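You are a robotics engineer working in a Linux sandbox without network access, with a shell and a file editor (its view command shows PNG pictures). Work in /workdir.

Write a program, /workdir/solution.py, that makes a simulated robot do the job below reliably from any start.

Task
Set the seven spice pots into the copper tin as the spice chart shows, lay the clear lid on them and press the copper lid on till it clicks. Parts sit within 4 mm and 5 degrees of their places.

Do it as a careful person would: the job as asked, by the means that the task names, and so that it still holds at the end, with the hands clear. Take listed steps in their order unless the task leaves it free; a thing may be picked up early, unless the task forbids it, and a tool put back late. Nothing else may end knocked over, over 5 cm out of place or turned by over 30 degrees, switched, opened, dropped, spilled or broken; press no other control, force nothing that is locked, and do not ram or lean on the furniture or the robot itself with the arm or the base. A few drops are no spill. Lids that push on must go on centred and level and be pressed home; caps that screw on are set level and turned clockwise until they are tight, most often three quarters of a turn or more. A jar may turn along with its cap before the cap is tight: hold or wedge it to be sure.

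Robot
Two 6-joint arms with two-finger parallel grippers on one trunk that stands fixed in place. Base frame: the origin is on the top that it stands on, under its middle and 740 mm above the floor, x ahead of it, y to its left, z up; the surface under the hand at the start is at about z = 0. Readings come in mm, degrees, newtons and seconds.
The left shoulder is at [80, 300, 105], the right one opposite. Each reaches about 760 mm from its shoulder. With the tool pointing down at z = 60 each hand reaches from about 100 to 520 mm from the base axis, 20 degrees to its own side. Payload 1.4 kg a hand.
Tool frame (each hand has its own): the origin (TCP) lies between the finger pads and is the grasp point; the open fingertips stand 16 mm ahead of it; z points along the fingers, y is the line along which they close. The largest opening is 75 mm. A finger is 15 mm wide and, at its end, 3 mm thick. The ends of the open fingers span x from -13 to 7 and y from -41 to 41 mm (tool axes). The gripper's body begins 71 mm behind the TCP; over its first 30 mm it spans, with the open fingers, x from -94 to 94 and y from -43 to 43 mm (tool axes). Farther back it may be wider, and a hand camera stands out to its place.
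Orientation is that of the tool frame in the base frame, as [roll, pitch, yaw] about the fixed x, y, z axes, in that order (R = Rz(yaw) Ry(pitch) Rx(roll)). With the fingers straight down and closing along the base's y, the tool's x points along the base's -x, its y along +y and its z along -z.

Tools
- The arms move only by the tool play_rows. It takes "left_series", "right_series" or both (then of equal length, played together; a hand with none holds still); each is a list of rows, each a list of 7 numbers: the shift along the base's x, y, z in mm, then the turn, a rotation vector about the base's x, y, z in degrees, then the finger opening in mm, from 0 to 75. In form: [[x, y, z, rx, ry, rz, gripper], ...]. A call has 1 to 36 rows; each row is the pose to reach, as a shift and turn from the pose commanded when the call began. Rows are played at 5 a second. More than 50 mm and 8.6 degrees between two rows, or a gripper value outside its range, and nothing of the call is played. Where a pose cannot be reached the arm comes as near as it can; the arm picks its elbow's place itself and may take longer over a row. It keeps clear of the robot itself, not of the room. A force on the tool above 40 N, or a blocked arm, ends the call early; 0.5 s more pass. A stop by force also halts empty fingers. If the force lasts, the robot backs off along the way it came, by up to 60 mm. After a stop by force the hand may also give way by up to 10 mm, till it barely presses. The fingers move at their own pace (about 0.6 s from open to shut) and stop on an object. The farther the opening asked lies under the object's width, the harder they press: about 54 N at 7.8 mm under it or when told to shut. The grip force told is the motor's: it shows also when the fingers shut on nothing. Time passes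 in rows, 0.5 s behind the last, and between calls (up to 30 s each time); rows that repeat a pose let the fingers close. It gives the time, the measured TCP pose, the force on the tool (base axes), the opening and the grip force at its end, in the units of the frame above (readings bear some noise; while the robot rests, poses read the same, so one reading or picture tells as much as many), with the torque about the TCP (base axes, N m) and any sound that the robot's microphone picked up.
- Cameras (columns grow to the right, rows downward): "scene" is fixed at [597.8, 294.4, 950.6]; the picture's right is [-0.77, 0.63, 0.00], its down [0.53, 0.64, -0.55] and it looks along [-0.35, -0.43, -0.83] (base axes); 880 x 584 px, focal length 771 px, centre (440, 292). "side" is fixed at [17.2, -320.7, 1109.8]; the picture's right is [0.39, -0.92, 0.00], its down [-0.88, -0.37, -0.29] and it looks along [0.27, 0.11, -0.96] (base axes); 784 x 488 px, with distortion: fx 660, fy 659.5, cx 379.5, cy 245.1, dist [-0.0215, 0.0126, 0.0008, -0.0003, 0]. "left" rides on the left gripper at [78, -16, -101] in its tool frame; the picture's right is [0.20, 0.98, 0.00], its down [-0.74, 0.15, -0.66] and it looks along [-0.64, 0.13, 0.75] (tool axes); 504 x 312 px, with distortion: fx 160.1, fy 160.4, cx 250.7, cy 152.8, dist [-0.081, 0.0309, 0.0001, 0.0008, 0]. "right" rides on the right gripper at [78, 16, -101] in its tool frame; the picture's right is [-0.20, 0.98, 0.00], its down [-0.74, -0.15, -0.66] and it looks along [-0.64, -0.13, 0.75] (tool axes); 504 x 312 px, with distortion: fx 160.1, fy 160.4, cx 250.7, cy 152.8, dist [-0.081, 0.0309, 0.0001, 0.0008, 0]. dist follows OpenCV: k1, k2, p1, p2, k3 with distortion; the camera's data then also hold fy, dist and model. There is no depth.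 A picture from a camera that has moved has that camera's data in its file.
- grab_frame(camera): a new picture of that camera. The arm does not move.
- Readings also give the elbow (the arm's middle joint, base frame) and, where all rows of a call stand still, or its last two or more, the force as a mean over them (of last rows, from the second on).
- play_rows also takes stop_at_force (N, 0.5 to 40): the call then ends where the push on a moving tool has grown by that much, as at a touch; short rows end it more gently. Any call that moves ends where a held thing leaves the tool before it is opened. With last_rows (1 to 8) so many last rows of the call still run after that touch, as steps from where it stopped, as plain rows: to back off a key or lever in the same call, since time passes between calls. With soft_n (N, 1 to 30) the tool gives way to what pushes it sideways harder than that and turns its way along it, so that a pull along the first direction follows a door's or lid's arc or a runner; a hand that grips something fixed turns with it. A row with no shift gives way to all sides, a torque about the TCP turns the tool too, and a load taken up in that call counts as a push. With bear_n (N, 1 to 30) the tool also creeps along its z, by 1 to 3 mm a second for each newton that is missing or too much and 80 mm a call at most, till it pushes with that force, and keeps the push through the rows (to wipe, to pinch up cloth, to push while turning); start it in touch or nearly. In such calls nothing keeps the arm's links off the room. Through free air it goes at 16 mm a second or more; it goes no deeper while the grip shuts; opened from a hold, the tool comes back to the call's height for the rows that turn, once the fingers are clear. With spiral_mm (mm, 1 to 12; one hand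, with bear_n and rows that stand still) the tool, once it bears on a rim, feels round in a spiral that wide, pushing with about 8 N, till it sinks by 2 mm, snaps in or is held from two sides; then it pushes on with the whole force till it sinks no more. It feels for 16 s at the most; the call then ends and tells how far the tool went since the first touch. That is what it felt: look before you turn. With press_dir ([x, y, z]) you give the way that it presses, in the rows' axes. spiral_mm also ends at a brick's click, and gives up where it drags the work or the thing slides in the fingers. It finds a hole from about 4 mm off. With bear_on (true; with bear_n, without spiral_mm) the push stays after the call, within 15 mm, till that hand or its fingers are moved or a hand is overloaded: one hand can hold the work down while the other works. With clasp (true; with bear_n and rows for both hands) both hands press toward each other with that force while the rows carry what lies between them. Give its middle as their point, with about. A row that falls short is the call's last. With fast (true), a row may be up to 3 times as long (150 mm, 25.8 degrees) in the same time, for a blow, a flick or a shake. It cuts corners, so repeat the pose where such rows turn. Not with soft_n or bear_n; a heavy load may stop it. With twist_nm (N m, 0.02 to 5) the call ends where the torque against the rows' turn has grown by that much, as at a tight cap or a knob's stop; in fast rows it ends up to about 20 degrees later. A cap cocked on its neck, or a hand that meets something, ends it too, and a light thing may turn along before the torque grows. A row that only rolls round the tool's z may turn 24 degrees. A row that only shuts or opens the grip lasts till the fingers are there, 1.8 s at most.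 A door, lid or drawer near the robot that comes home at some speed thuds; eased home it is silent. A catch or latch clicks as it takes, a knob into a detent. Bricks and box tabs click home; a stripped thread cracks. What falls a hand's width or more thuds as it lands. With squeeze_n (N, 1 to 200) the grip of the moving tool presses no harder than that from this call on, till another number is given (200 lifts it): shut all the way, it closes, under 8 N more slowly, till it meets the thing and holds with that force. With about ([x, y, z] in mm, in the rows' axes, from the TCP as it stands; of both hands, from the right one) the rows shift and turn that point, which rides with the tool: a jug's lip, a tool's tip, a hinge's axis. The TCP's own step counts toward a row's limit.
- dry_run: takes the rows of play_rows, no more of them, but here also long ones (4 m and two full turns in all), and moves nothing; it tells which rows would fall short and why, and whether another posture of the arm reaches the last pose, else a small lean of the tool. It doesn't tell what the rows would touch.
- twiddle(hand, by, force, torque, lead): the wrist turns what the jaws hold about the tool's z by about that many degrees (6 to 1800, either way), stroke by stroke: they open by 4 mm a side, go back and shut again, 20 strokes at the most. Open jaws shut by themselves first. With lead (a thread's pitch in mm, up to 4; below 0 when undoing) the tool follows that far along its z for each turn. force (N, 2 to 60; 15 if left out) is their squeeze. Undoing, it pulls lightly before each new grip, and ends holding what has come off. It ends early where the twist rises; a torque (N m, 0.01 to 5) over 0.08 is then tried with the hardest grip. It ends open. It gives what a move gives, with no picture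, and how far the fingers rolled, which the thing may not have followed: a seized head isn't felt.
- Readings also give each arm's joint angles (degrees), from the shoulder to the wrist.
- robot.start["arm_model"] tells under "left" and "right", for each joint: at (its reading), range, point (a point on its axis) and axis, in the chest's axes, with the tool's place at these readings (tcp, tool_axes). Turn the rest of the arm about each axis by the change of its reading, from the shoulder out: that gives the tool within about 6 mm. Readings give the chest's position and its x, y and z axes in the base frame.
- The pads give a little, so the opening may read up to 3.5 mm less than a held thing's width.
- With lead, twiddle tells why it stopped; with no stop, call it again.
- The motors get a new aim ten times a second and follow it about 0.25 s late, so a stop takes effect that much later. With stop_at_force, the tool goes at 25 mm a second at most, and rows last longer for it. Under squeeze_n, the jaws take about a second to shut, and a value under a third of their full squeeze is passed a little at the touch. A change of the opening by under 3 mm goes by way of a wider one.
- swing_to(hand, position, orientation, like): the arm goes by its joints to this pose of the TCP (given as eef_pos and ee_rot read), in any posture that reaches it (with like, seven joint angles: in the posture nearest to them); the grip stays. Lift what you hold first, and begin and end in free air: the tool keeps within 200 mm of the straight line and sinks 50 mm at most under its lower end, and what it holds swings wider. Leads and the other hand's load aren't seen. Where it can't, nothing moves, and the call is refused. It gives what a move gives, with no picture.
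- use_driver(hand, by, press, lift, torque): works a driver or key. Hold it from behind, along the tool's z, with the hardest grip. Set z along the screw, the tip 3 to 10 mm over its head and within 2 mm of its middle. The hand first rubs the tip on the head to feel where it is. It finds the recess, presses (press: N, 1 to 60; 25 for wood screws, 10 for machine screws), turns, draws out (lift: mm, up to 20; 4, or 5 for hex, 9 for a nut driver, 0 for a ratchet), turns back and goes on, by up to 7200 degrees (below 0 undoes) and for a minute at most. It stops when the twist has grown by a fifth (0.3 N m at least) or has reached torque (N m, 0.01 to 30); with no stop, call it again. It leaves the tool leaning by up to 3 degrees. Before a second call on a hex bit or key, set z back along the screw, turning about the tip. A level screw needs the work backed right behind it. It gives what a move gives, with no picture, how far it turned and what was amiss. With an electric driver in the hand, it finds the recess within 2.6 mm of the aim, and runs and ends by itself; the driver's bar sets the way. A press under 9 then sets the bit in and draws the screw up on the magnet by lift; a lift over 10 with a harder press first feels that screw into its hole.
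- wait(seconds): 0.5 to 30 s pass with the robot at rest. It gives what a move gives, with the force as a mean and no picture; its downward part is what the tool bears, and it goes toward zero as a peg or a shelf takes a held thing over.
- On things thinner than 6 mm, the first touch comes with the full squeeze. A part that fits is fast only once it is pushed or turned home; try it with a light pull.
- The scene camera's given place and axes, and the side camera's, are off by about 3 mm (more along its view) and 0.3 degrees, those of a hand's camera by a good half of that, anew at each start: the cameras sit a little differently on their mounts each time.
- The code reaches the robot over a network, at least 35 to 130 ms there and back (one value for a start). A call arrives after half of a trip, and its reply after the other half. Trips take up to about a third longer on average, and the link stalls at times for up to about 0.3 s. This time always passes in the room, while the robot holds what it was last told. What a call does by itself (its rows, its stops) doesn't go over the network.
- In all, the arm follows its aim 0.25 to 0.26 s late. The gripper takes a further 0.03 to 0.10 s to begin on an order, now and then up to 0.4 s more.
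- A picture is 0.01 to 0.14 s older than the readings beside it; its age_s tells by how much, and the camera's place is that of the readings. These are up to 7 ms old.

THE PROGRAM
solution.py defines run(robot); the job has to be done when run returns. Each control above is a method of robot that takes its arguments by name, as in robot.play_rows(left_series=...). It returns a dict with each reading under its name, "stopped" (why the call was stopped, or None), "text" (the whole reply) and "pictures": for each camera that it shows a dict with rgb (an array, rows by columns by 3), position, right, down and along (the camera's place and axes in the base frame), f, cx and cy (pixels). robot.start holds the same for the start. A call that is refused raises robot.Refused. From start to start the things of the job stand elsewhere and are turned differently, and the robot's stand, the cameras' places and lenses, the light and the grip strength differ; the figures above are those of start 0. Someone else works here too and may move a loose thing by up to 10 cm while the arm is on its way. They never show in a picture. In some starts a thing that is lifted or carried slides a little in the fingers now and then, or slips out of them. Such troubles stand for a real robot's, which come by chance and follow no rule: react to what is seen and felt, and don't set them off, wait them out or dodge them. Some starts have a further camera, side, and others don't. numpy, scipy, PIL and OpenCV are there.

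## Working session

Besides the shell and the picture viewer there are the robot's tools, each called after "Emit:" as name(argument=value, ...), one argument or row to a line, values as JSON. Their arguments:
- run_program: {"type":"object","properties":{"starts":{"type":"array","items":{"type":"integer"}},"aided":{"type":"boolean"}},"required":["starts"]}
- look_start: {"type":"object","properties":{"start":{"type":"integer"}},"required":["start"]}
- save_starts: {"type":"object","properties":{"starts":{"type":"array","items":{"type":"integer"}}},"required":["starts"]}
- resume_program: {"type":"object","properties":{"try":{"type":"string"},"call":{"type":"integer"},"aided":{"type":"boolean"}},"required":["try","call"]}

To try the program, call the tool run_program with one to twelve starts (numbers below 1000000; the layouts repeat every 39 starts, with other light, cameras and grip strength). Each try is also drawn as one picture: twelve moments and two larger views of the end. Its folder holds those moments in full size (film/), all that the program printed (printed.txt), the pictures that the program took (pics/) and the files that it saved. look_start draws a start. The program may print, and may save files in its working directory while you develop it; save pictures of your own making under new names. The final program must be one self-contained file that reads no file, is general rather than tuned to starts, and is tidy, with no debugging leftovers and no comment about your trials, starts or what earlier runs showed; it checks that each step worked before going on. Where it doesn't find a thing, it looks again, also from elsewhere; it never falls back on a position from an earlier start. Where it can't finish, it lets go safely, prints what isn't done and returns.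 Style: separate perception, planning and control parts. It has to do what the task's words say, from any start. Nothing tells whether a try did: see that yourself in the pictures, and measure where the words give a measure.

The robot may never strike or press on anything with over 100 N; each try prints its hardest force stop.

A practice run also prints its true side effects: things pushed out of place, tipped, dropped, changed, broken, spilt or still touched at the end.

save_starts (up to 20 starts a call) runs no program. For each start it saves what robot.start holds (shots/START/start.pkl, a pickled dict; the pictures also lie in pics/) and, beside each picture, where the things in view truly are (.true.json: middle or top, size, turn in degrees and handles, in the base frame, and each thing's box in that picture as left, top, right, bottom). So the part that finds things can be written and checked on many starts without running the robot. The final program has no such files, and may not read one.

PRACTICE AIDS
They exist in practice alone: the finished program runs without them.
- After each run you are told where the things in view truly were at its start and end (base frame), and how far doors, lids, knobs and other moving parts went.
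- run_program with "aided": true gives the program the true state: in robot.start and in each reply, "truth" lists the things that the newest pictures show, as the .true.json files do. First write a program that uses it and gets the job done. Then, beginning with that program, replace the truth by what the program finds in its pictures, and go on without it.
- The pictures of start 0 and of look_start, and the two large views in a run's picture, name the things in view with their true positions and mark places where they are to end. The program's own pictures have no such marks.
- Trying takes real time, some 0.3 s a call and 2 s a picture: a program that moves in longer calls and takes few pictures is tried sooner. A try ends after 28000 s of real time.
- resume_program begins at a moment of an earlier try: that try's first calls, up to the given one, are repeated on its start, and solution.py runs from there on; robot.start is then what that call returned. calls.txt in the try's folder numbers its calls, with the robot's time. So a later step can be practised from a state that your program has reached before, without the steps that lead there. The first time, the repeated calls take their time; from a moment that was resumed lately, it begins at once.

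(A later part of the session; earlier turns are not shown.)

Emit:
run_program(
  starts=[80,83,86,89,92,95,98,101,104,107,110,113],
)

```text
start 80: the program ran to its end; ended at 355 s after 290 calls; force stops 0; side effects: none; picture: runs/032_start80/film.png
truly, at the start (base frame, mm): copper spice tin middle [213.0, 81.0, 33.0], turned -177.0 degrees; salt pot middle [398.0, -45.0, 28.0], turned -33.0 degrees; turmeric pot middle [427.0, 161.0, 28.0], turned -153.0 degrees; chilli pot middle [469.0, 50.0, 28.0], turned 80.0 degrees; fennel pot middle [111.0, -100.0, 18.0], turned 148.0 degrees; mustard pot middle [409.0, -135.0, 28.0], turned -179.0 degrees; dry mango pot middle [235.0, 366.0, 28.0], turned 179.0 degrees; cumin pot middle [452.0, -302.0, 28.0], turned 103.0 degrees; clear inner lid middle [384.0, 325.0, 19.0], turned 107.0 degrees; copper window lid middle [257.0, -304.0, 32.0], turned -69.0 degrees; saffron napkin middle [596.0, 391.0, 18.0], its own corners [[677.0, 476.0, 1.0], [582.0, 444.0, 1.0], [526.0, 393.0, 1.0], [648.0, 309.0, 2.0]], 30% lying open; red checked tea towel middle [409.0, -545.0, 27.0], its own corners [[535.0, -581.0, 5.0], [433.0, -544.0, 1.0], [270.0, -505.0, 3.0], [407.0, -472.0, 1.0]], 18% lying open; teak board middle [330.0, 0.0, 5.0], turned -90.0 degrees; spice chart middle [610.0, 0.0, 133.0], turned -90.0 degrees
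truly, at the end (base frame, mm): copper spice tin middle [213.0, 81.0, 33.0], turned -176.0 degrees; salt pot middle [215.0, 82.0, 32.0], turned 3.0 degrees; turmeric pot middle [265.0, 109.0, 32.0], turned 177.0 degrees; chilli pot middle [265.0, 52.0, 32.0], turned 140.0 degrees; fennel pot middle [214.0, 22.0, 32.0], turned -134.0 degrees; mustard pot middle [162.0, 51.0, 32.0], turned -89.0 degrees; dry mango pot middle [162.0, 112.0, 32.0], turned -141.0 degrees; cumin pot middle [213.0, 138.0, 32.0], turned -65.0 degrees; clear inner lid middle [212.0, 81.0, 59.0], turned 53.0 degrees; copper window lid middle [213.0, 81.0, 69.0], turned 33.0 degrees; red checked tea towel middle [409.0, -545.0, 27.0], its own corners [[535.0, -581.0, 5.0], [433.0, -544.0, 1.0], [270.0, -505.0, 3.0], [407.0, -472.0, 1.0]], 18% lying open; saffron napkin middle [596.0, 391.0, 18.0], its own corners [[677.0, 476.0, 1.0], [582.0, 444.0, 1.0], [526.0, 393.0, 1.0], [648.0, 309.0, 2.0]], 30% lying open; teak board middle [330.0, 0.0, 5.0], turned -90.0 degrees
real 385 cpu 26

start 83: the program ran to its end; ended at 364 s after 290 calls; force stops 0; side effects: none; picture: runs/032_start83/film.png
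truly, at the start (base frame, mm): copper spice tin middle [290.0, -100.0, 33.0], turned -90.0 degrees; salt pot middle [288.0, -250.0, 28.0], turned -90.0 degrees; turmeric pot middle [349.0, 80.0, 28.0], turned 14.0 degrees; chilli pot middle [454.0, -119.0, 28.0], turned 146.0 degrees; fennel pot middle [137.0, -154.0, 23.0], turned -56.0 degrees; mustard pot middle [186.0, -269.0, 28.0], turned -4.0 degrees; dry mango pot middle [113.0, 71.0, 18.0], turned -138.0 degrees; cumin pot middle [125.0, -60.0, 18.0], turned 48.0 degrees; clear inner lid middle [291.0, 275.0, 19.0], turned -132.0 degrees; copper window lid middle [310.0, -405.0, 32.0], turned -90.0 degrees; saffron napkin middle [596.0, 291.0, 18.0], its own corners [[677.0, 376.0, 1.0], [582.0, 344.0, 1.0], [526.0, 293.0, 1.0], [648.0, 209.0, 2.0]], 30% lying open; teak board middle [330.0, -100.0, 5.0], turned -90.0 degrees; spice chart middle [618.0, -136.0, 133.0], turned -88.0 degrees; red checked tea towel middle [409.0, -645.0, 27.0], its own corners [[535.0, -681.0, 5.0], [433.0, -644.0, 1.0], [270.0, -605.0, 3.0], [407.0, -572.0, 1.0]], 18% lying open
truly, at the end (base frame, mm): copper spice tin middle [290.0, -100.0, 33.0], turned -90.0 degrees; salt pot middle [291.0, -100.0, 32.0], turned -60.0 degrees; turmeric pot middle [340.0, -71.0, 32.0], turned -34.0 degrees; chilli pot middle [341.0, -129.0, 32.0], turned 176.0 degrees; fennel pot middle [290.0, -159.0, 32.0], turned -133.0 degrees; mustard pot middle [240.0, -129.0, 32.0], turned 103.0 degrees; dry mango pot middle [239.0, -71.0, 32.0], turned -136.0 degrees; cumin pot middle [291.0, -41.0, 32.0], turned 114.0 degrees; clear inner lid middle [290.0, -101.0, 59.0], turned -179.0 degrees; copper window lid middle [290.0, -100.0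, 69.0], turned -24.0 degrees; red checked tea towel middle [409.0, -645.0, 27.0], its own corners [[535.0, -681.0, 5.0], [433.0, -644.0, 1.0], [270.0, -605.0, 3.0], [407.0, -572.0, 1.0]], 18% lying open; saffron napkin middle [596.0, 291.0, 18.0], its own corners [[677.0, 376.0, 1.0], [582.0, 344.0, 1.0], [526.0, 293.0, 1.0], [648.0, 209.0, 2.0]], 30% lying open; teak board middle [330.0, -100.0, 5.0], turned -90.0 degrees
mustard: it is no longer under the hand
real 390 cpu 27

start 86: the program ran to its end; ended at 395 s after 329 calls; force stops 0; side effects: none; picture: runs/032_start86/film.png
truly, at the start (base frame, mm): copper spice tin middle [290.0, 100.0, 33.0], turned -90.0 degrees; salt pot middle [173.0, -168.0, 28.0], turned -96.0 degrees; turmeric pot middle [433.0, 168.0, 28.0], turned 169.0 degrees; chilli pot middle [469.0, -48.0, 28.0], turned -176.0 degrees; fennel pot middle [110.0, 145.0, 18.0], turned 28.0 degrees; mustard pot middle [114.0, -14.0, 18.0], turned 143.0 degrees; dry mango pot middle [242.0, 264.0, 28.0], turned 35.0 degrees; cumin pot middle [205.0, -39.0, 28.0], turned 169.0 degrees; clear inner lid middle [303.0, 439.0, 19.0], turned 83.0 degrees; copper window lid middle [324.0, -205.0, 32.0], turned -94.0 degrees; red checked tea towel middle [409.0, -445.0, 27.0], its own corners [[535.0, -481.0, 5.0], [433.0, -444.0, 1.0], [270.0, -405.0, 3.0], [407.0, -372.0, 1.0]], 18% lying open; teak board middle [330.0, 100.0, 5.0], turned -90.0 degrees; saffron napkin middle [596.0, 491.0, 18.0], its own corners [[677.0, 576.0, 1.0], [582.0, 544.0, 1.0], [526.0, 493.0, 1.0], [648.0, 409.0, 2.0]], 30% lying open; spice chart middle [624.0, 77.0, 133.0], turned -90.0 degrees
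truly, at the end (base frame, mm): copper spice tin middle [290.0, 100.0, 33.0], turned -90.0 degrees; salt pot middle [290.0, 100.0, 32.0], turned -60.0 degrees; turmeric pot middle [341.0, 129.0, 32.0], turned 145.0 degrees; chilli pot middle [340.0, 71.0, 32.0], turned -178.0 degrees; fennel pot middle [290.0, 41.0, 32.0], turned 112.0 degrees; mustard pot middle [239.0, 72.0, 32.0], turned 4.0 degrees; dry mango pot middle [241.0, 130.0, 32.0], turned 138.0 degrees; cumin pot middle [291.0, 159.0, 32.0], turned -96.0 degrees; clear inner lid middle [290.0, 99.0, 59.0], turned 15.0 degrees; copper window lid middle [290.0, 100.0, 69.0], turned -15.0 degrees; red checked tea towel middle [409.0, -445.0, 27.0], its own corners [[535.0, -481.0, 5.0], [433.0, -444.0, 1.0], [270.0, -405.0, 3.0], [407.0, -372.0, 1.0]], 18% lying open; teak board middle [330.0, 100.0, 5.0], turned -90.0 degrees; saffron napkin middle [596.0, 491.0, 18.0], its own corners [[677.0, 576.0, 1.0], [582.0, 544.0, 1.0], [526.0, 493.0, 1.0], [648.0, 409.0, 2.0]], 30% lying open
clear lid: it slipped out of the fingers
real 444 cpu 28

start 89: the program ran to its end; ended at 376 s after 311 calls; force stops 0; side effects: none; picture: runs/032_start89/film.png
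truly, at the start (base frame, mm): copper spice tin middle [289.0, -106.0, 33.0], turned -90.0 degrees; salt pot middle [244.0, -253.0, 28.0], turned -56.0 degrees; turmeric pot middle [264.0, 53.0, 28.0], turned 42.0 degrees; chilli pot middle [471.0, 27.0, 28.0], turned -5.0 degrees; fennel pot middle [160.0, -237.0, 28.0], turned -90.0 degrees; mustard pot middle [145.0, -360.0, 25.0], turned 113.0 degrees; dry mango pot middle [451.0, -84.0, 28.0], turned -36.0 degrees; cumin pot middle [441.0, -203.0, 28.0], turned -177.0 degrees; clear inner lid middle [360.0, 248.0, 19.0], turned -102.0 degrees; copper window lid middle [308.0, -412.0, 32.0], turned -90.0 degrees; saffron napkin middle [595.0, 291.0, 18.0], its own corners [[679.0, 376.0, 1.0], [582.0, 344.0, 1.0], [527.0, 293.0, 1.0], [647.0, 209.0, 6.0]], 29% lying open; teak board middle [329.0, -107.0, 5.0], turned -90.0 degrees; spice chart middle [619.0, -131.0, 133.0], turned -88.0 degrees; red checked tea towel middle [409.0, -645.0, 27.0], its own corners [[535.0, -681.0, 5.0], [433.0, -644.0, 1.0], [270.0, -605.0, 3.0], [407.0, -572.0, 1.0]], 18% lying open
truly, at the end (base frame, mm): copper spice tin middle [290.0, -106.0, 33.0], turned -91.0 degrees; salt pot middle [290.0, -107.0, 32.0], turned -26.0 degrees; turmeric pot middle [341.0, -77.0, 32.0], turned 107.0 degrees; chilli pot middle [341.0, -135.0, 32.0], turned -35.0 degrees; fennel pot middle [291.0, -164.0, 32.0], turned -18.0 degrees; mustard pot middle [240.0, -136.0, 32.0], turned 132.0 degrees; dry mango pot middle [239.0, -76.0, 32.0], turned -58.0 degrees; cumin pot middle [290.0, -47.0, 32.0], turned 3.0 degrees; clear inner lid middle [290.0, -107.0, 59.0], turned -156.0 degrees; copper window lid middle [290.0, -106.0, 69.0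], turned -25.0 degrees; red checked tea towel middle [409.0, -645.0, 27.0], its own corners [[535.0, -681.0, 5.0], [433.0, -644.0, 1.0], [270.0, -605.0, 3.0], [407.0, -572.0, 1.0]], 18% lying open; saffron napkin middle [595.0, 291.0, 18.0], its own corners [[679.0, 376.0, 1.0], [582.0, 344.0, 1.0], [527.0, 293.0, 1.0], [647.0, 209.0, 6.0]], 29% lying open; teak board middle [329.0, -107.0, 5.0], turned -90.0 degrees
real 429 cpu 39

start 92: the program ran to its end; ended at 366 s after 291 calls; force stops 0; side effects: none; picture: runs/032_start92/film.png
truly, at the start (base frame, mm): copper spice tin middle [290.0, 0.0, 33.0], turned -90.0 degrees; salt pot middle [345.0, -162.0, 28.0], turned 169.0 degrees; turmeric pot middle [436.0, 98.0, 28.0], turned -71.0 degrees; chilli pot middle [463.0, -223.0, 28.0], turned -106.0 degrees; fennel pot middle [111.0, -27.0, 18.0], turned -179.0 degrees; mustard pot middle [137.0, -171.0, 23.0], turned -110.0 degrees; dry mango pot middle [185.0, 140.0, 28.0], turned -5.0 degrees; cumin pot middle [449.0, -116.0, 28.0], turned -38.0 degrees; clear inner lid middle [310.0, 384.0, 19.0], turned -76.0 degrees; copper window lid middle [310.0, -305.0, 32.0], turned -90.0 degrees; saffron napkin middle [596.0, 391.0, 18.0], its own corners [[677.0, 476.0, 1.0], [582.0, 444.0, 1.0], [526.0, 393.0, 1.0], [648.0, 309.0, 2.0]], 30% lying open; red checked tea towel middle [409.0, -545.0, 27.0], its own corners [[535.0, -581.0, 5.0], [433.0, -544.0, 1.0], [270.0, -505.0, 3.0], [407.0, -472.0, 1.0]], 18% lying open; teak board middle [330.0, 0.0, 5.0], turned -90.0 degrees; spice chart middle [614.0, 26.0, 133.0], turned -91.0 degrees
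truly, at the end (base frame, mm): copper spice tin middle [290.0, 0.0, 33.0], turned -90.0 degrees; salt pot middle [290.0, 0.0, 32.0], turned -167.0 degrees; turmeric pot middle [341.0, 29.0, 32.0], turned 68.0 degrees; chilli pot middle [340.0, -29.0, 32.0], turned -49.0 degrees; fennel pot middle [289.0, -57.0, 32.0], turned 72.0 degrees; mustard pot middle [239.0, -29.0, 32.0], turned 58.0 degrees; dry mango pot middle [240.0, 30.0, 32.0], turned 127.0 degrees; cumin pot middle [291.0, 57.0, 32.0], turned 112.0 degrees; clear inner lid middle [289.0, -1.0, 59.0], turned -148.0 degrees; copper window lid middle [290.0, 0.0, 69.0], turned -24.0 degrees; red checked tea towel middle [409.0, -545.0, 27.0], its own corners [[535.0, -581.0, 5.0], [433.0, -544.0, 1.0], [270.0, -505.0, 3.0], [407.0, -472.0, 1.0]], 18% lying open; teak board middle [330.0, 0.0, 5.0], turned -90.0 degrees; saffron napkin middle [596.0, 391.0, 18.0], its own corners [[677.0, 476.0, 1.0], [582.0, 444.0, 1.0], [526.0, 393.0, 1.0], [648.0, 309.0, 2.0]], 30% lying open; spice chart middle [614.0, 26.0, 133.0], turned -91.0 degrees
real 412 cpu 27

start 95: the program ran to its end; ended at 337 s after 278 calls; force stops 0; side effects: none; picture: runs/032_start95/film.png
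truly, at the start (base frame, mm): copper spice tin middle [290.0, -100.0, 33.0], turned -90.0 degrees; salt pot middle [457.0, 2.0, 28.0], turned -12.0 degrees; turmeric pot middle [169.0, 160.0, 28.0], turned -42.0 degrees; chilli pot middle [457.0, -380.0, 28.0], turned 113.0 degrees; fennel pot middle [374.0, 46.0, 28.0], turned -70.0 degrees; mustard pot middle [351.0, -237.0, 28.0], turned -101.0 degrees; dry mango pot middle [116.0, 39.0, 18.0], turned 145.0 degrees; cumin pot middle [142.0, -124.0, 24.0], turned 71.0 degrees; clear inner lid middle [310.0, 200.0, 19.0], turned -90.0 degrees; copper window lid middle [310.0, -405.0, 32.0], turned -90.0 degrees; saffron napkin middle [596.0, 291.0, 18.0], its own corners [[677.0, 376.0, 1.0], [582.0, 344.0, 1.0], [526.0, 293.0, 1.0], [648.0, 209.0, 2.0]], 30% lying open; teak board middle [330.0, -100.0, 5.0], turned -90.0 degrees; spice chart middle [617.0, -53.0, 133.0], turned -89.0 degrees; red checked tea towel middle [409.0, -645.0, 27.0], its own corners [[535.0, -681.0, 5.0], [433.0, -644.0, 1.0], [270.0, -605.0, 3.0], [407.0, -572.0, 1.0]], 18% lying open
truly, at the end (base frame, mm): copper spice tin middle [290.0, -100.0, 33.0], turned -90.0 degrees; salt pot middle [291.0, -99.0, 32.0], turned -12.0 degrees; turmeric pot middle [340.0, -70.0, 32.0], turned -48.0 degrees; chilli pot middle [341.0, -128.0, 32.0], turned -163.0 degrees; fennel pot middle [291.0, -157.0, 32.0], turned 26.0 degrees; mustard pot middle [240.0, -130.0, 32.0], turned 6.0 degrees; dry mango pot middle [240.0, -72.0, 32.0], turned 144.0 degrees; cumin pot middle [291.0, -42.0, 32.0], turned 143.0 degrees; clear inner lid middle [289.0, -101.0, 59.0], turned -90.0 degrees; copper window lid middle [290.0, -100.0, 69.0], turned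 -24.0 degrees; red checked tea towel middle [409.0, -645.0, 27.0], its own corners [[535.0, -681.0, 5.0], [433.0, -644.0, 1.0], [270.0, -605.0, 3.0], [407.0, -572.0, 1.0]], 18% lying open; saffron napkin middle [596.0, 291.0, 18.0], its own corners [[677.0, 376.0, 1.0], [582.0, 344.0, 1.0], [526.0, 293.0, 1.0], [648.0, 209.0, 2.0]], 30% lying open; teak board middle [330.0, -100.0, 5.0], turned -90.0 degrees
real 391 cpu 26

start 98: the program ran to its end; ended at 333 s after 276 calls; force stops 0; side effects: none; picture: runs/032_start98/film.png
truly, at the start (base frame, mm): copper spice tin middle [274.0, -88.0, 33.0], turned -91.0 degrees; salt pot middle [416.0, -119.0, 28.0], turned -73.0 degrees; turmeric pot middle [112.0, -91.0, 18.0], turned 82.0 degrees; chilli pot middle [445.0, -208.0, 28.0], turned 76.0 degrees; fennel pot middle [377.0, 76.0, 28.0], turned -175.0 degrees; mustard pot middle [112.0, 47.0, 18.0], turned 123.0 degrees; dry mango pot middle [314.0, -272.0, 28.0], turned -106.0 degrees; cumin pot middle [195.0, -367.0, 28.0], turned -43.0 degrees; clear inner lid middle [308.0, 287.0, 19.0], turned 159.0 degrees; copper window lid middle [391.0, -425.0, 32.0], turned -89.0 degrees; saffron napkin middle [595.0, 292.0, 18.0], its own corners [[679.0, 376.0, 1.0], [582.0, 344.0, 1.0], [517.0, 292.0, 1.0], [646.0, 208.0, 3.0]], 29% lying open; teak board middle [314.0, -88.0, 5.0], turned -91.0 degrees; spice chart middle [611.0, -64.0, 133.0], turned -93.0 degrees; red checked tea towel middle [409.0, -645.0, 27.0], its own corners [[535.0, -681.0, 5.0], [433.0, -644.0, 1.0], [270.0, -605.0, 3.0], [407.0, -572.0, 1.0]], 18% lying open
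truly, at the end (base frame, mm): copper spice tin middle [274.0, -88.0, 33.0], turned -91.0 degrees; salt pot middle [274.0, -89.0, 32.0], turned -54.0 degrees; turmeric pot middle [325.0, -59.0, 32.0], turned 118.0 degrees; chilli pot middle [324.0, -117.0, 32.0], turned 125.0 degrees; fennel pot middle [275.0, -147.0, 32.0], turned -157.0 degrees; mustard pot middle [223.0, -118.0, 32.0], turned 44.0 degrees; dry mango pot middle [224.0, -59.0, 32.0], turned -22.0 degrees; cumin pot middle [275.0, -31.0, 32.0], turned 131.0 degrees; clear inner lid middle [274.0, -89.0, 59.0], turned 111.0 degrees; copper window lid middle [274.0, -88.0, 69.0], turned -23.0 degrees; red checked tea towel middle [409.0, -645.0, 27.0], its own corners [[535.0, -681.0, 5.0], [433.0, -644.0, 1.0], [270.0, -605.0, 3.0], [407.0, -572.0, 1.0]], 18% lying open; saffron napkin middle [595.0, 292.0, 18.0], its own corners [[679.0, 376.0, 1.0], [582.0, 344.0, 1.0], [517.0, 292.0, 1.0], [646.0, 208.0, 3.0]], 29% lying open; teak board middle [314.0, -88.0, 5.0], turned -91.0 degrees
real 377 cpu 25

start 101: the program ran to its end; ended at 409 s after 358 calls; force stops 0; side effects: none; picture: runs/032_start101/film.png
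truly, at the start (base frame, mm): copper spice tin middle [290.0, -200.0, 33.0], turned -90.0 degrees; salt pot middle [119.0, -121.0, 18.0], turned -145.0 degrees; turmeric pot middle [418.0, 75.0, 28.0], turned -38.0 degrees; chilli pot middle [370.0, -349.0, 28.0], turned -38.0 degrees; fennel pot middle [435.0, -124.0, 28.0], turned 101.0 degrees; mustard pot middle [140.0, -403.0, 23.0], turned 138.0 degrees; dry mango pot middle [456.0, -225.0, 28.0], turned 158.0 degrees; cumin pot middle [149.0, -248.0, 25.0], turned 178.0 degrees; clear inner lid middle [227.0, 136.0, 19.0], turned -48.0 degrees; copper window lid middle [310.0, -505.0, 32.0], turned -90.0 degrees; teak board middle [330.0, -200.0, 5.0], turned -90.0 degrees; saffron napkin middle [596.0, 191.0, 18.0], its own corners [[677.0, 276.0, 1.0], [582.0, 244.0, 1.0], [526.0, 193.0, 1.0], [648.0, 109.0, 2.0]], 30% lying open; spice chart middle [624.0, -173.0, 133.0], turned -89.0 degrees
truly, at the end (base frame, mm): copper spice tin middle [290.0, -200.0, 33.0], turned -90.0 degrees; salt pot middle [290.0, -202.0, 32.0], turned 159.0 degrees; turmeric pot middle [339.0, -174.0, 32.0], turned 0.0 degrees; chilli pot middle [341.0, -229.0, 32.0], turned 51.0 degrees; fennel pot middle [289.0, -258.0, 32.0], turned 66.0 degrees; mustard pot middle [239.0, -229.0, 32.0], turned 174.0 degrees; dry mango pot middle [239.0, -171.0, 32.0], turned -142.0 degrees; cumin pot middle [290.0, -141.0, 32.0], turned 100.0 degrees; clear inner lid middle [290.0, -200.0, 59.0], turned 18.0 degrees; copper window lid middle [290.0, -200.0, 69.0], turned -30.0 degrees; teak board middle [330.0, -200.0, 5.0], turned -90.0 degrees; saffron napkin middle [596.0, 191.0, 18.0], its own corners [[677.0, 276.0, 1.0],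 [582.0, 244.0, 1.0], [526.0, 193.0, 1.0], [648.0, 109.0, 2.0]], 30% lying open; red checked tea towel middle [409.0, -745.0, 27.0], its own corners [[535.0, -781.0, 5.0], [433.0, -744.0, 1.0], [270.0, -705.0, 3.0], [407.0, -672.0, 1.0]], 18% lying open; spice chart middle [624.0, -173.0, 133.0], turned -89.0 degrees
cumin: it is no longer under the hand
real 454 cpu 41

start 104: the program ran to its end; ended at 384 s after 321 calls; force stops 0; side effects: none; picture: runs/032_start104/film.png
truly, at the start (base frame, mm): copper spice tin middle [290.0, 0.0, 33.0], turned -90.0 degrees; salt pot middle [128.0, -41.0, 18.0], turned 47.0 degrees; turmeric pot middle [449.0, -39.0, 28.0], turned 70.0 degrees; chilli pot middle [387.0, -154.0, 28.0], turned 98.0 degrees; fennel pot middle [267.0, -141.0, 28.0], turned -25.0 degrees; mustard pot middle [115.0, 130.0, 18.0], turned 119.0 degrees; dry mango pot middle [133.0, -147.0, 18.0], turned -149.0 degrees; cumin pot middle [449.0, 121.0, 28.0], turned 24.0 degrees; clear inner lid middle [325.0, 381.0, 19.0], turned -119.0 degrees; copper window lid middle [310.0, -305.0, 32.0], turned -90.0 degrees; saffron napkin middle [596.0, 391.0, 18.0], its own corners [[677.0, 476.0, 1.0], [582.0, 444.0, 1.0], [526.0, 393.0, 1.0], [648.0, 309.0, 2.0]], 30% lying open; red checked tea towel middle [409.0, -545.0, 27.0], its own corners [[535.0, -581.0, 5.0], [433.0, -544.0, 1.0], [270.0, -505.0, 3.0], [407.0, -472.0, 1.0]], 18% lying open; teak board middle [330.0, 0.0, 5.0], turned -90.0 degrees; spice chart middle [622.0, 0.0, 133.0], turned -90.0 degrees
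truly, at the end (base frame, mm): copper spice tin middle [290.0, 0.0, 33.0], turned -90.0 degrees; salt pot middle [289.0, 0.0, 32.0], turned 29.0 degrees; turmeric pot middle [341.0, 29.0, 32.0], turned 130.0 degrees; chilli pot middle [340.0, -30.0, 32.0], turned 147.0 degrees; fennel pot middle [290.0, -59.0, 32.0], turned 125.0 degrees; mustard pot middle [239.0, -29.0, 32.0], turned 137.0 degrees; dry mango pot middle [242.0, 29.0, 32.0], turned -141.0 degrees; cumin pot middle [289.0, 59.0, 32.0], turned 50.0 degrees; clear inner lid middle [289.0, -1.0, 59.0], turned 171.0 degrees; copper window lid middle [290.0, 0.0, 69.0], turned -12.0 degrees; red checked tea towel middle [409.0, -545.0, 27.0], its own corners [[535.0, -581.0, 5.0], [433.0, -544.0, 1.0], [270.0, -505.0, 3.0], [407.0, -472.0, 1.0]], 18% lying open; teak board middle [330.0, 0.0, 5.0], turned -90.0 degrees; saffron napkin middle [596.0, 391.0, 18.0], its own corners [[677.0, 476.0, 1.0], [582.0, 444.0, 1.0], [526.0, 393.0, 1.0], [648.0, 309.0, 2.0]], 30% lying open
clear lid: it slipped out of the fingers
clear lid: it slipped out of the fingers
real 413 cpu 26

start 107: the program ran to its end; ended at 374 s after 309 calls; force stops 0; side effects: none; picture: runs/032_start107/film.png
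truly, at the start (base frame, mm): copper spice tin middle [282.0, 110.0, 33.0], turned -90.0 degrees; salt pot middle [136.0, 164.0, 24.0], turned 5.0 degrees; turmeric pot middle [438.0, 287.0, 28.0], turned -153.0 degrees; chilli pot middle [400.0, -48.0, 28.0], turned 2.0 degrees; fennel pot middle [366.0, 425.0, 28.0], turned -29.0 degrees; mustard pot middle [160.0, -92.0, 28.0], turned -171.0 degrees; dry mango pot middle [296.0, 243.0, 28.0], turned -87.0 degrees; cumin pot middle [439.0, 160.0, 28.0], turned 164.0 degrees; clear inner lid middle [227.0, 443.0, 19.0], turned 179.0 degrees; copper window lid middle [299.0, -195.0, 32.0], turned -90.0 degrees; red checked tea towel middle [409.0, -445.0, 27.0], its own corners [[535.0, -481.0, 5.0], [433.0, -444.0, 1.0], [270.0, -405.0, 3.0], [407.0, -372.0, 1.0]], 18% lying open; teak board middle [322.0, 110.0, 5.0], turned -90.0 degrees; saffron napkin middle [596.0, 491.0, 18.0], its own corners [[681.0, 576.0, 1.0], [582.0, 544.0, 1.0], [523.0, 492.0, 2.0], [648.0, 410.0, 3.0]], 29% lying open; spice chart middle [609.0, 27.0, 133.0], turned -90.0 degrees
truly, at the end (base frame, mm): copper spice tin middle [282.0, 110.0, 33.0], turned -90.0 degrees; salt pot middle [283.0, 111.0, 32.0], turned 40.0 degrees; turmeric pot middle [333.0, 140.0, 32.0], turned -27.0 degrees; chilli pot middle [332.0, 81.0, 32.0], turned 32.0 degrees; fennel pot middle [282.0, 52.0, 32.0], turned -71.0 degrees; mustard pot middle [231.0, 80.0, 32.0], turned -153.0 degrees; dry mango pot middle [232.0, 141.0, 32.0], turned 15.0 degrees; cumin pot middle [283.0, 168.0, 32.0], turned 176.0 degrees; clear inner lid middle [282.0, 109.0, 59.0], turned 95.0 degrees; copper window lid middle [282.0, 110.0, 69.0], turned -18.0 degrees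; red checked tea towel middle [409.0, -445.0, 27.0], its own corners [[535.0, -481.0, 5.0], [433.0, -444.0, 1.0], [270.0, -405.0, 3.0], [407.0, -372.0, 1.0]], 18% lying open; teak board middle [322.0, 110.0, 5.0], turned -90.0 degrees; saffron napkin middle [596.0, 491.0, 18.0], its own corners [[681.0, 576.0, 1.0], [582.0, 544.0, 1.0], [523.0, 492.0, 2.0], [648.0, 410.0, 3.0]], 29% lying open
real 409 cpu 31

start 110: the program ran to its end; ended at 340 s after 281 calls; force stops 0; side effects: none; picture: runs/032_start110/film.png
truly, at the start (base frame, mm): copper spice tin middle [290.0, 0.0, 33.0], turned -90.0 degrees; salt pot middle [115.0, -99.0, 18.0], turned -163.0 degrees; turmeric pot middle [144.0, 231.0, 24.0], turned 83.0 degrees; chilli pot middle [450.0, -71.0, 28.0], turned 93.0 degrees; fennel pot middle [243.0, 145.0, 28.0], turned -92.0 degrees; mustard pot middle [246.0, -158.0, 28.0], turned 156.0 degrees; dry mango pot middle [142.0, 22.0, 24.0], turned -151.0 degrees; cumin pot middle [399.0, -155.0, 28.0], turned 164.0 degrees; clear inner lid middle [348.0, 329.0, 19.0], turned 164.0 degrees; copper window lid middle [376.0, -312.0, 32.0], turned -4.0 degrees; saffron napkin middle [596.0, 391.0, 18.0], its own corners [[677.0, 476.0, 1.0], [582.0, 444.0, 1.0], [526.0, 393.0, 1.0], [648.0, 309.0, 2.0]], 30% lying open; red checked tea towel middle [409.0, -545.0, 27.0], its own corners [[535.0, -581.0, 5.0], [433.0, -544.0, 1.0], [270.0, -505.0, 3.0], [407.0, -472.0, 1.0]], 18% lying open; teak board middle [330.0, 0.0, 5.0], turned -90.0 degrees; spice chart middle [613.0, -23.0, 133.0], turned -90.0 degrees
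truly, at the end (base frame, mm): copper spice tin middle [290.0, 0.0, 33.0], turned -90.0 degrees; salt pot middle [291.0, 0.0, 32.0], turned 172.0 degrees; turmeric pot middle [341.0, 28.0, 32.0], turned -32.0 degrees; chilli pot middle [340.0, -30.0, 32.0], turned 111.0 degrees; fennel pot middle [291.0, -58.0, 32.0], turned -38.0 degrees; mustard pot middle [239.0, -29.0, 32.0], turned -126.0 degrees; dry mango pot middle [240.0, 30.0, 32.0], turned -152.0 degrees; cumin pot middle [290.0, 57.0, 32.0], turned -22.0 degrees; clear inner lid middle [290.0, -1.0, 59.0], turned 104.0 degrees; copper window lid middle [290.0, 0.0, 69.0], turned 68.0 degrees; red checked tea towel middle [409.0, -545.0, 27.0], its own corners [[535.0, -581.0, 5.0], [433.0, -544.0, 1.0], [270.0, -505.0, 3.0], [407.0, -472.0, 1.0]], 18% lying open; teak board middle [330.0, 0.0, 5.0], turned -90.0 degrees; saffron napkin middle [596.0, 391.0, 18.0], its own corners [[677.0, 476.0, 1.0], [582.0, 444.0, 1.0], [526.0, 393.0, 1.0], [648.0, 309.0, 2.0]], 30% lying open
real 376 cpu 26

start 113: the program ran to its end; ended at 359 s after 291 calls; force stops 0; side effects: none; picture: runs/032_start113/film.png
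truly, at the start (base frame, mm): copper spice tin middle [290.0, 0.0, 33.0], turned -90.0 degrees; salt pot middle [181.0, -293.0, 28.0], turned -57.0 degrees; turmeric pot middle [372.0, 150.0, 28.0], turned -90.0 degrees; chilli pot middle [455.0, 156.0, 28.0], turned 30.0 degrees; fennel pot middle [140.0, 121.0, 24.0], turned 158.0 degrees; mustard pot middle [118.0, -33.0, 18.0], turned -13.0 degrees; dry mango pot middle [165.0, 233.0, 28.0], turned -88.0 degrees; cumin pot middle [138.0, -152.0, 23.0], turned 118.0 degrees; clear inner lid middle [373.0, 328.0, 19.0], turned 115.0 degrees; copper window lid middle [379.0, -306.0, 32.0], turned 176.0 degrees; saffron napkin middle [596.0, 391.0, 18.0], its own corners [[677.0, 476.0, 1.0], [582.0, 444.0, 1.0], [526.0, 393.0, 1.0], [648.0, 309.0, 2.0]], 30% lying open; red checked tea towel middle [409.0, -545.0, 27.0], its own corners [[535.0, -581.0, 5.0], [433.0, -544.0, 1.0], [270.0, -505.0, 3.0], [407.0, -472.0, 1.0]], 18% lying open; teak board middle [330.0, 0.0, 5.0], turned -90.0 degrees; spice chart middle [621.0, 24.0, 133.0], turned -91.0 degrees
truly, at the end (base frame, mm): copper spice tin middle [290.0, 0.0, 33.0], turned -90.0 degrees; salt pot middle [290.0, 0.0, 32.0], turned -57.0 degrees; turmeric pot middle [341.0, 30.0, 32.0], turned 60.0 degrees; chilli pot middle [341.0, -29.0, 32.0], turned 103.0 degrees; fennel pot middle [291.0, -58.0, 32.0], turned 129.0 degrees; mustard pot middle [239.0, -30.0, 32.0], turned -109.0 degrees; dry mango pot middle [239.0, 29.0, 32.0], turned -100.0 degrees; cumin pot middle [290.0, 58.0, 32.0], turned -146.0 degrees; clear inner lid middle [290.0, -1.0, 59.0], turned 55.0 degrees; copper window lid middle [290.0, 0.0, 69.0], turned -106.0 degrees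; red checked tea towel middle [409.0, -545.0, 27.0], its own corners [[535.0, -581.0, 5.0], [433.0, -544.0, 1.0], [270.0, -505.0, 3.0], [407.0, -472.0, 1.0]], 18% lying open; teak board middle [330.0, 0.0, 5.0], turned -90.0 degrees; saffron napkin middle [596.0, 391.0, 18.0], its own corners [[677.0, 476.0, 1.0], [582.0, 444.0, 1.0], [526.0, 393.0, 1.0], [648.0, 309.0, 2.0]], 30% lying open
real 400 cpu 25
```

```bash
cd /workdir/dev; mkdir -p bak32 && cp p?.py bak32/; grep -E "^(PLAN|LETGO|PUSH|STANCE|SETBACK|END|SEARCH)" ../runs/032_start101/log.txt | cut -c1-260; grep -h -E "^(PUSH|SEARCH)|LOST" ../runs/032_start*/log.txt | cut -c1-200
```

```text
PLAN salt [ 119.3 -118.8   36.2   -0.    -0. ] right 55.6 cost 0.0 lean 10 open 75 q [  76.  -16.  136.   63.   80. -104.] 
STANCE salt head 126 up 0 tip 0 gaps [47.8 42.2] tip [-0.  -0.  -9.7] cost 0.0
LETGO salt sal[-1.1  0.6  0.3] tin [ 290.5 -197.8   55.7]
PLAN fennel [ 436.8 -121.7   45.9   -0.    -0. ] right 55.6 cost 0.0 lean 10 open 75 q [ 23.  34.  76.  68. 100.  77.] 
STANCE fennel head -90 up 0 tip 0 gaps [7.6 4.7] tip [-0.  -0.1 -8.7] cost 0.0
LETGO fennel sal[-0.6  1.6  0.5] fen[-0.8  0.   0.5] tin [ 290.1 -198.9   55.5]
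PLAN chilli [ 370.5 -348.5   46.2    0.     0. ] right 55.6 cost 0.2 lean 20 open 75 q [ -5.  13. 105.  66. 110. 103.] 
STANCE chilli head -18 up 0 tip 0 gaps [5.7 2.3] tip [ 1.   0.1 -9.3] cost 0.5
LETGO chilli sal[-1.   1.4  0.5] fen[-1.1  0.1  0.4] chi[0.1 0.6 0.4] tin [ 290.4 -199.1   55.5]
PLAN turmeric [418.7  76.6  46.1   0.    0. ] right 55.6 cost 0.5 lean 28 open 75 q [ 49.  44.  62.  52. 107.  34.] 
STANCE turmeric head 48 up 2 tip 0 gaps [4.8 4. ] tip [-0.8 -0.  -9.7] cost 0.6
LETGO turmeric sal[-0.4  1.4  0.3] fen[-0.3 -0.3  0.3] chi[ 0.9  0.4 -0. ] tur[-0.5 -0.1  0.3] tin [ 289.8 -198.8   55.7]
PLAN cumin [ 142.2 -247.4   43.   -19.1    0.9] right 55.6 cost 4.4 lean -12 open 75 q [ 42. -33. 144.  66. 100.  19.] 
SETBACK it is no longer under the hand
PLAN cumin [ 142.6 -247.3   41.7  -16.9    1.1] right 55.6 cost 4.1 lean -12 open 75 q [ 36. -31. 144.  65.  97.  19.] 
STANCE cumin head -66 up 5 tip 0 gaps [4.1 1.9] tip [ -1.9  -0.2 -10.8] cost 2.5
LETGO cumin sal[-1.3  1.9  0.2] fen[-1.2  0.5  0.3] chi[0.3 0.2 0.2] tur[0.7 0.4 0.1] cum[-0.5  2.4  4.9] tin [ 290.2 -199.4   55.7]
PLAN cumin [ 289.7 -138.8   54.7   -0.1    0. ] right 55.6 cost 1.4 lean 0 open 69 q [ 25.   1. 118.  61.  90.  97.] 
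STANCE cumin head -66 up 2 tip 0 gaps [5.2 3. ] tip [ 2.3 -0.1 -8.7] cost 0.6
LETGO cumin sal[-1.4  0.1  0.3] fen[-1.7  0.4  0.2] chi[ 0.1 -0.2  0.1] tur[-0.4 -2.8  0.1] cum[0.1 0.9 0.1] tin [ 290.5 -199.    55.8]
PLAN dry mango [ 457.5 -224.3   46.3   -0.2    0. ] right 55.6 cost 0.3 lean 10 open 75 q [  9.  30.  81.  68. 100.  87.] 
STANCE dry mango head -18 up 2 tip 0 gaps [4.  2.3] tip [ -2.3  -0.2 -11.5] cost 1.1
LETGO dry mango sal[-1.  -1.7  0.4] fen[-1.7  0.5  0.3] chi[ 0.1 -0.   0.1] tur[-1.1 -3.3  0.2] cum[0.4 1.2 0.2] dry[-1.3 -2.1  0.2] tin [ 290.4 -198.8   55.8]
PUSH dry mango right dir [0.5 0.9] est [-1.3 -2.1] true  => est [-0.8 -0.1] true 
PLAN mustard [ 134.8 -398.6   43.9  -13.5    0.3] right 55.6 cost 5.7 lean 0 open 75 q [-78. -29. 144.  62.  77.  18.] 
PLAN mustard [ 135.3 -400.9   43.2  -13.4    0.5] right 55.6 cost 6.7 lean 10 open 75 q [-74. -41. 148.  60.  81.  25.] 
PLAN mustard [ 135.4 -401.2   43.2  -13.4    0.5] right 55.6 cost 8.0 lean 0 open 75 q [-54. -36. 145.  63.  79. -47.] 
STANCE mustard head 30 up 8 tip 0 gaps [4.5 1.8] tip [-4.   0.1 -7.1] cost 4.7
LETGO mustard sal[-0.2 -1.8  0.4] fen[-0.3  0.2  0.3] chi[ 0.6 -0.2  0.1] tur[-0.7 -3.5  0.1] cum[ 1.   1.6 -0.2] dry[-0.1  0.4  0.5] mus[-0.6 -0.2  0.2] tin [ 290.3 -198.8   55.8]
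PLAN clear lid [226.7 137.3  14.    0.   -0.1] left 22.0 cost 1.1 lean 28 open 42 q [  33.   -3.  128.   59.   62. -100.] 
STANCE clear lid head -66 up 0 tip 0 gaps [6.7 6.7] tip [ 0.4 -0.   5.5] cost 4.8
LETGO clear lid cle[-0.7  0.9  1.1] sal[-0.5 -1.8  0.3] fen[-0.6  0.   0.2] chi[ 0.5 -0.2  0.1] tur[-0.7 -3.3  0.1] cum[ 0.7  1.4 -0. ] dry[-0.7  0.2  0.5] mus[-0.9 -0.2  0.3] tin [ 290.6 -198.9   55.8]
PLAN copper lid [ 310.1 -504.8   35.9    0.2    0.1] right 22.0 cost 0.0 lean 10 open 42 q [-42.  13. 105.  64. 100. 103.] 
STANCE copper lid head -84 up 0 tip 0 gaps [ 7.6 11.1] tip [-0.5 -0.1  2.5] cost 0.0
LETGO copper lid cop[ 0.3  0.8 -0.6] cle[-0.4  0.8  1. ] sal[-0.4 -2.3  0.3] fen[-0.5  0.1  0.2] chi[ 0.7 -0.   0.1] tur[-0.4 -3.3  0.1] cum[0.5 1.6 0.1] dry[-0.7  0.5  0.5] mus[-0.9  0.   0.3] tin [ 290.5 -198.9   55.8]
END cop[ 0.3  0.8 -0.6] cle[-0.4  0.8  1. ] sal[-0.4 -2.3  0.3] fen[-0.5  0.1  0.2] chi[ 0.7 -0.   0.1] tur[-0.4 -3.3  0.1] cum[0.5 1.6 0.1] dry[-0.7  0.5  0.5] mus[-0.9  0.   0.3]
  151 look right chi,fen,sal LOST {'mustard'} 
  152 look right chi,fen,sal LOST {'cumin'} 
PUSH dry mango right dir [0.5 0.9] est [-1.3 -2.1] true  => est [-0.8 -0.1] true 
  206 look right chi,fen,sal,tin,tur LOST {'mustard'} 
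PUSH chilli right dir [0.3 1. ] est [-0.7 -2.4] true  => est [-0.3  0.1] true 
```

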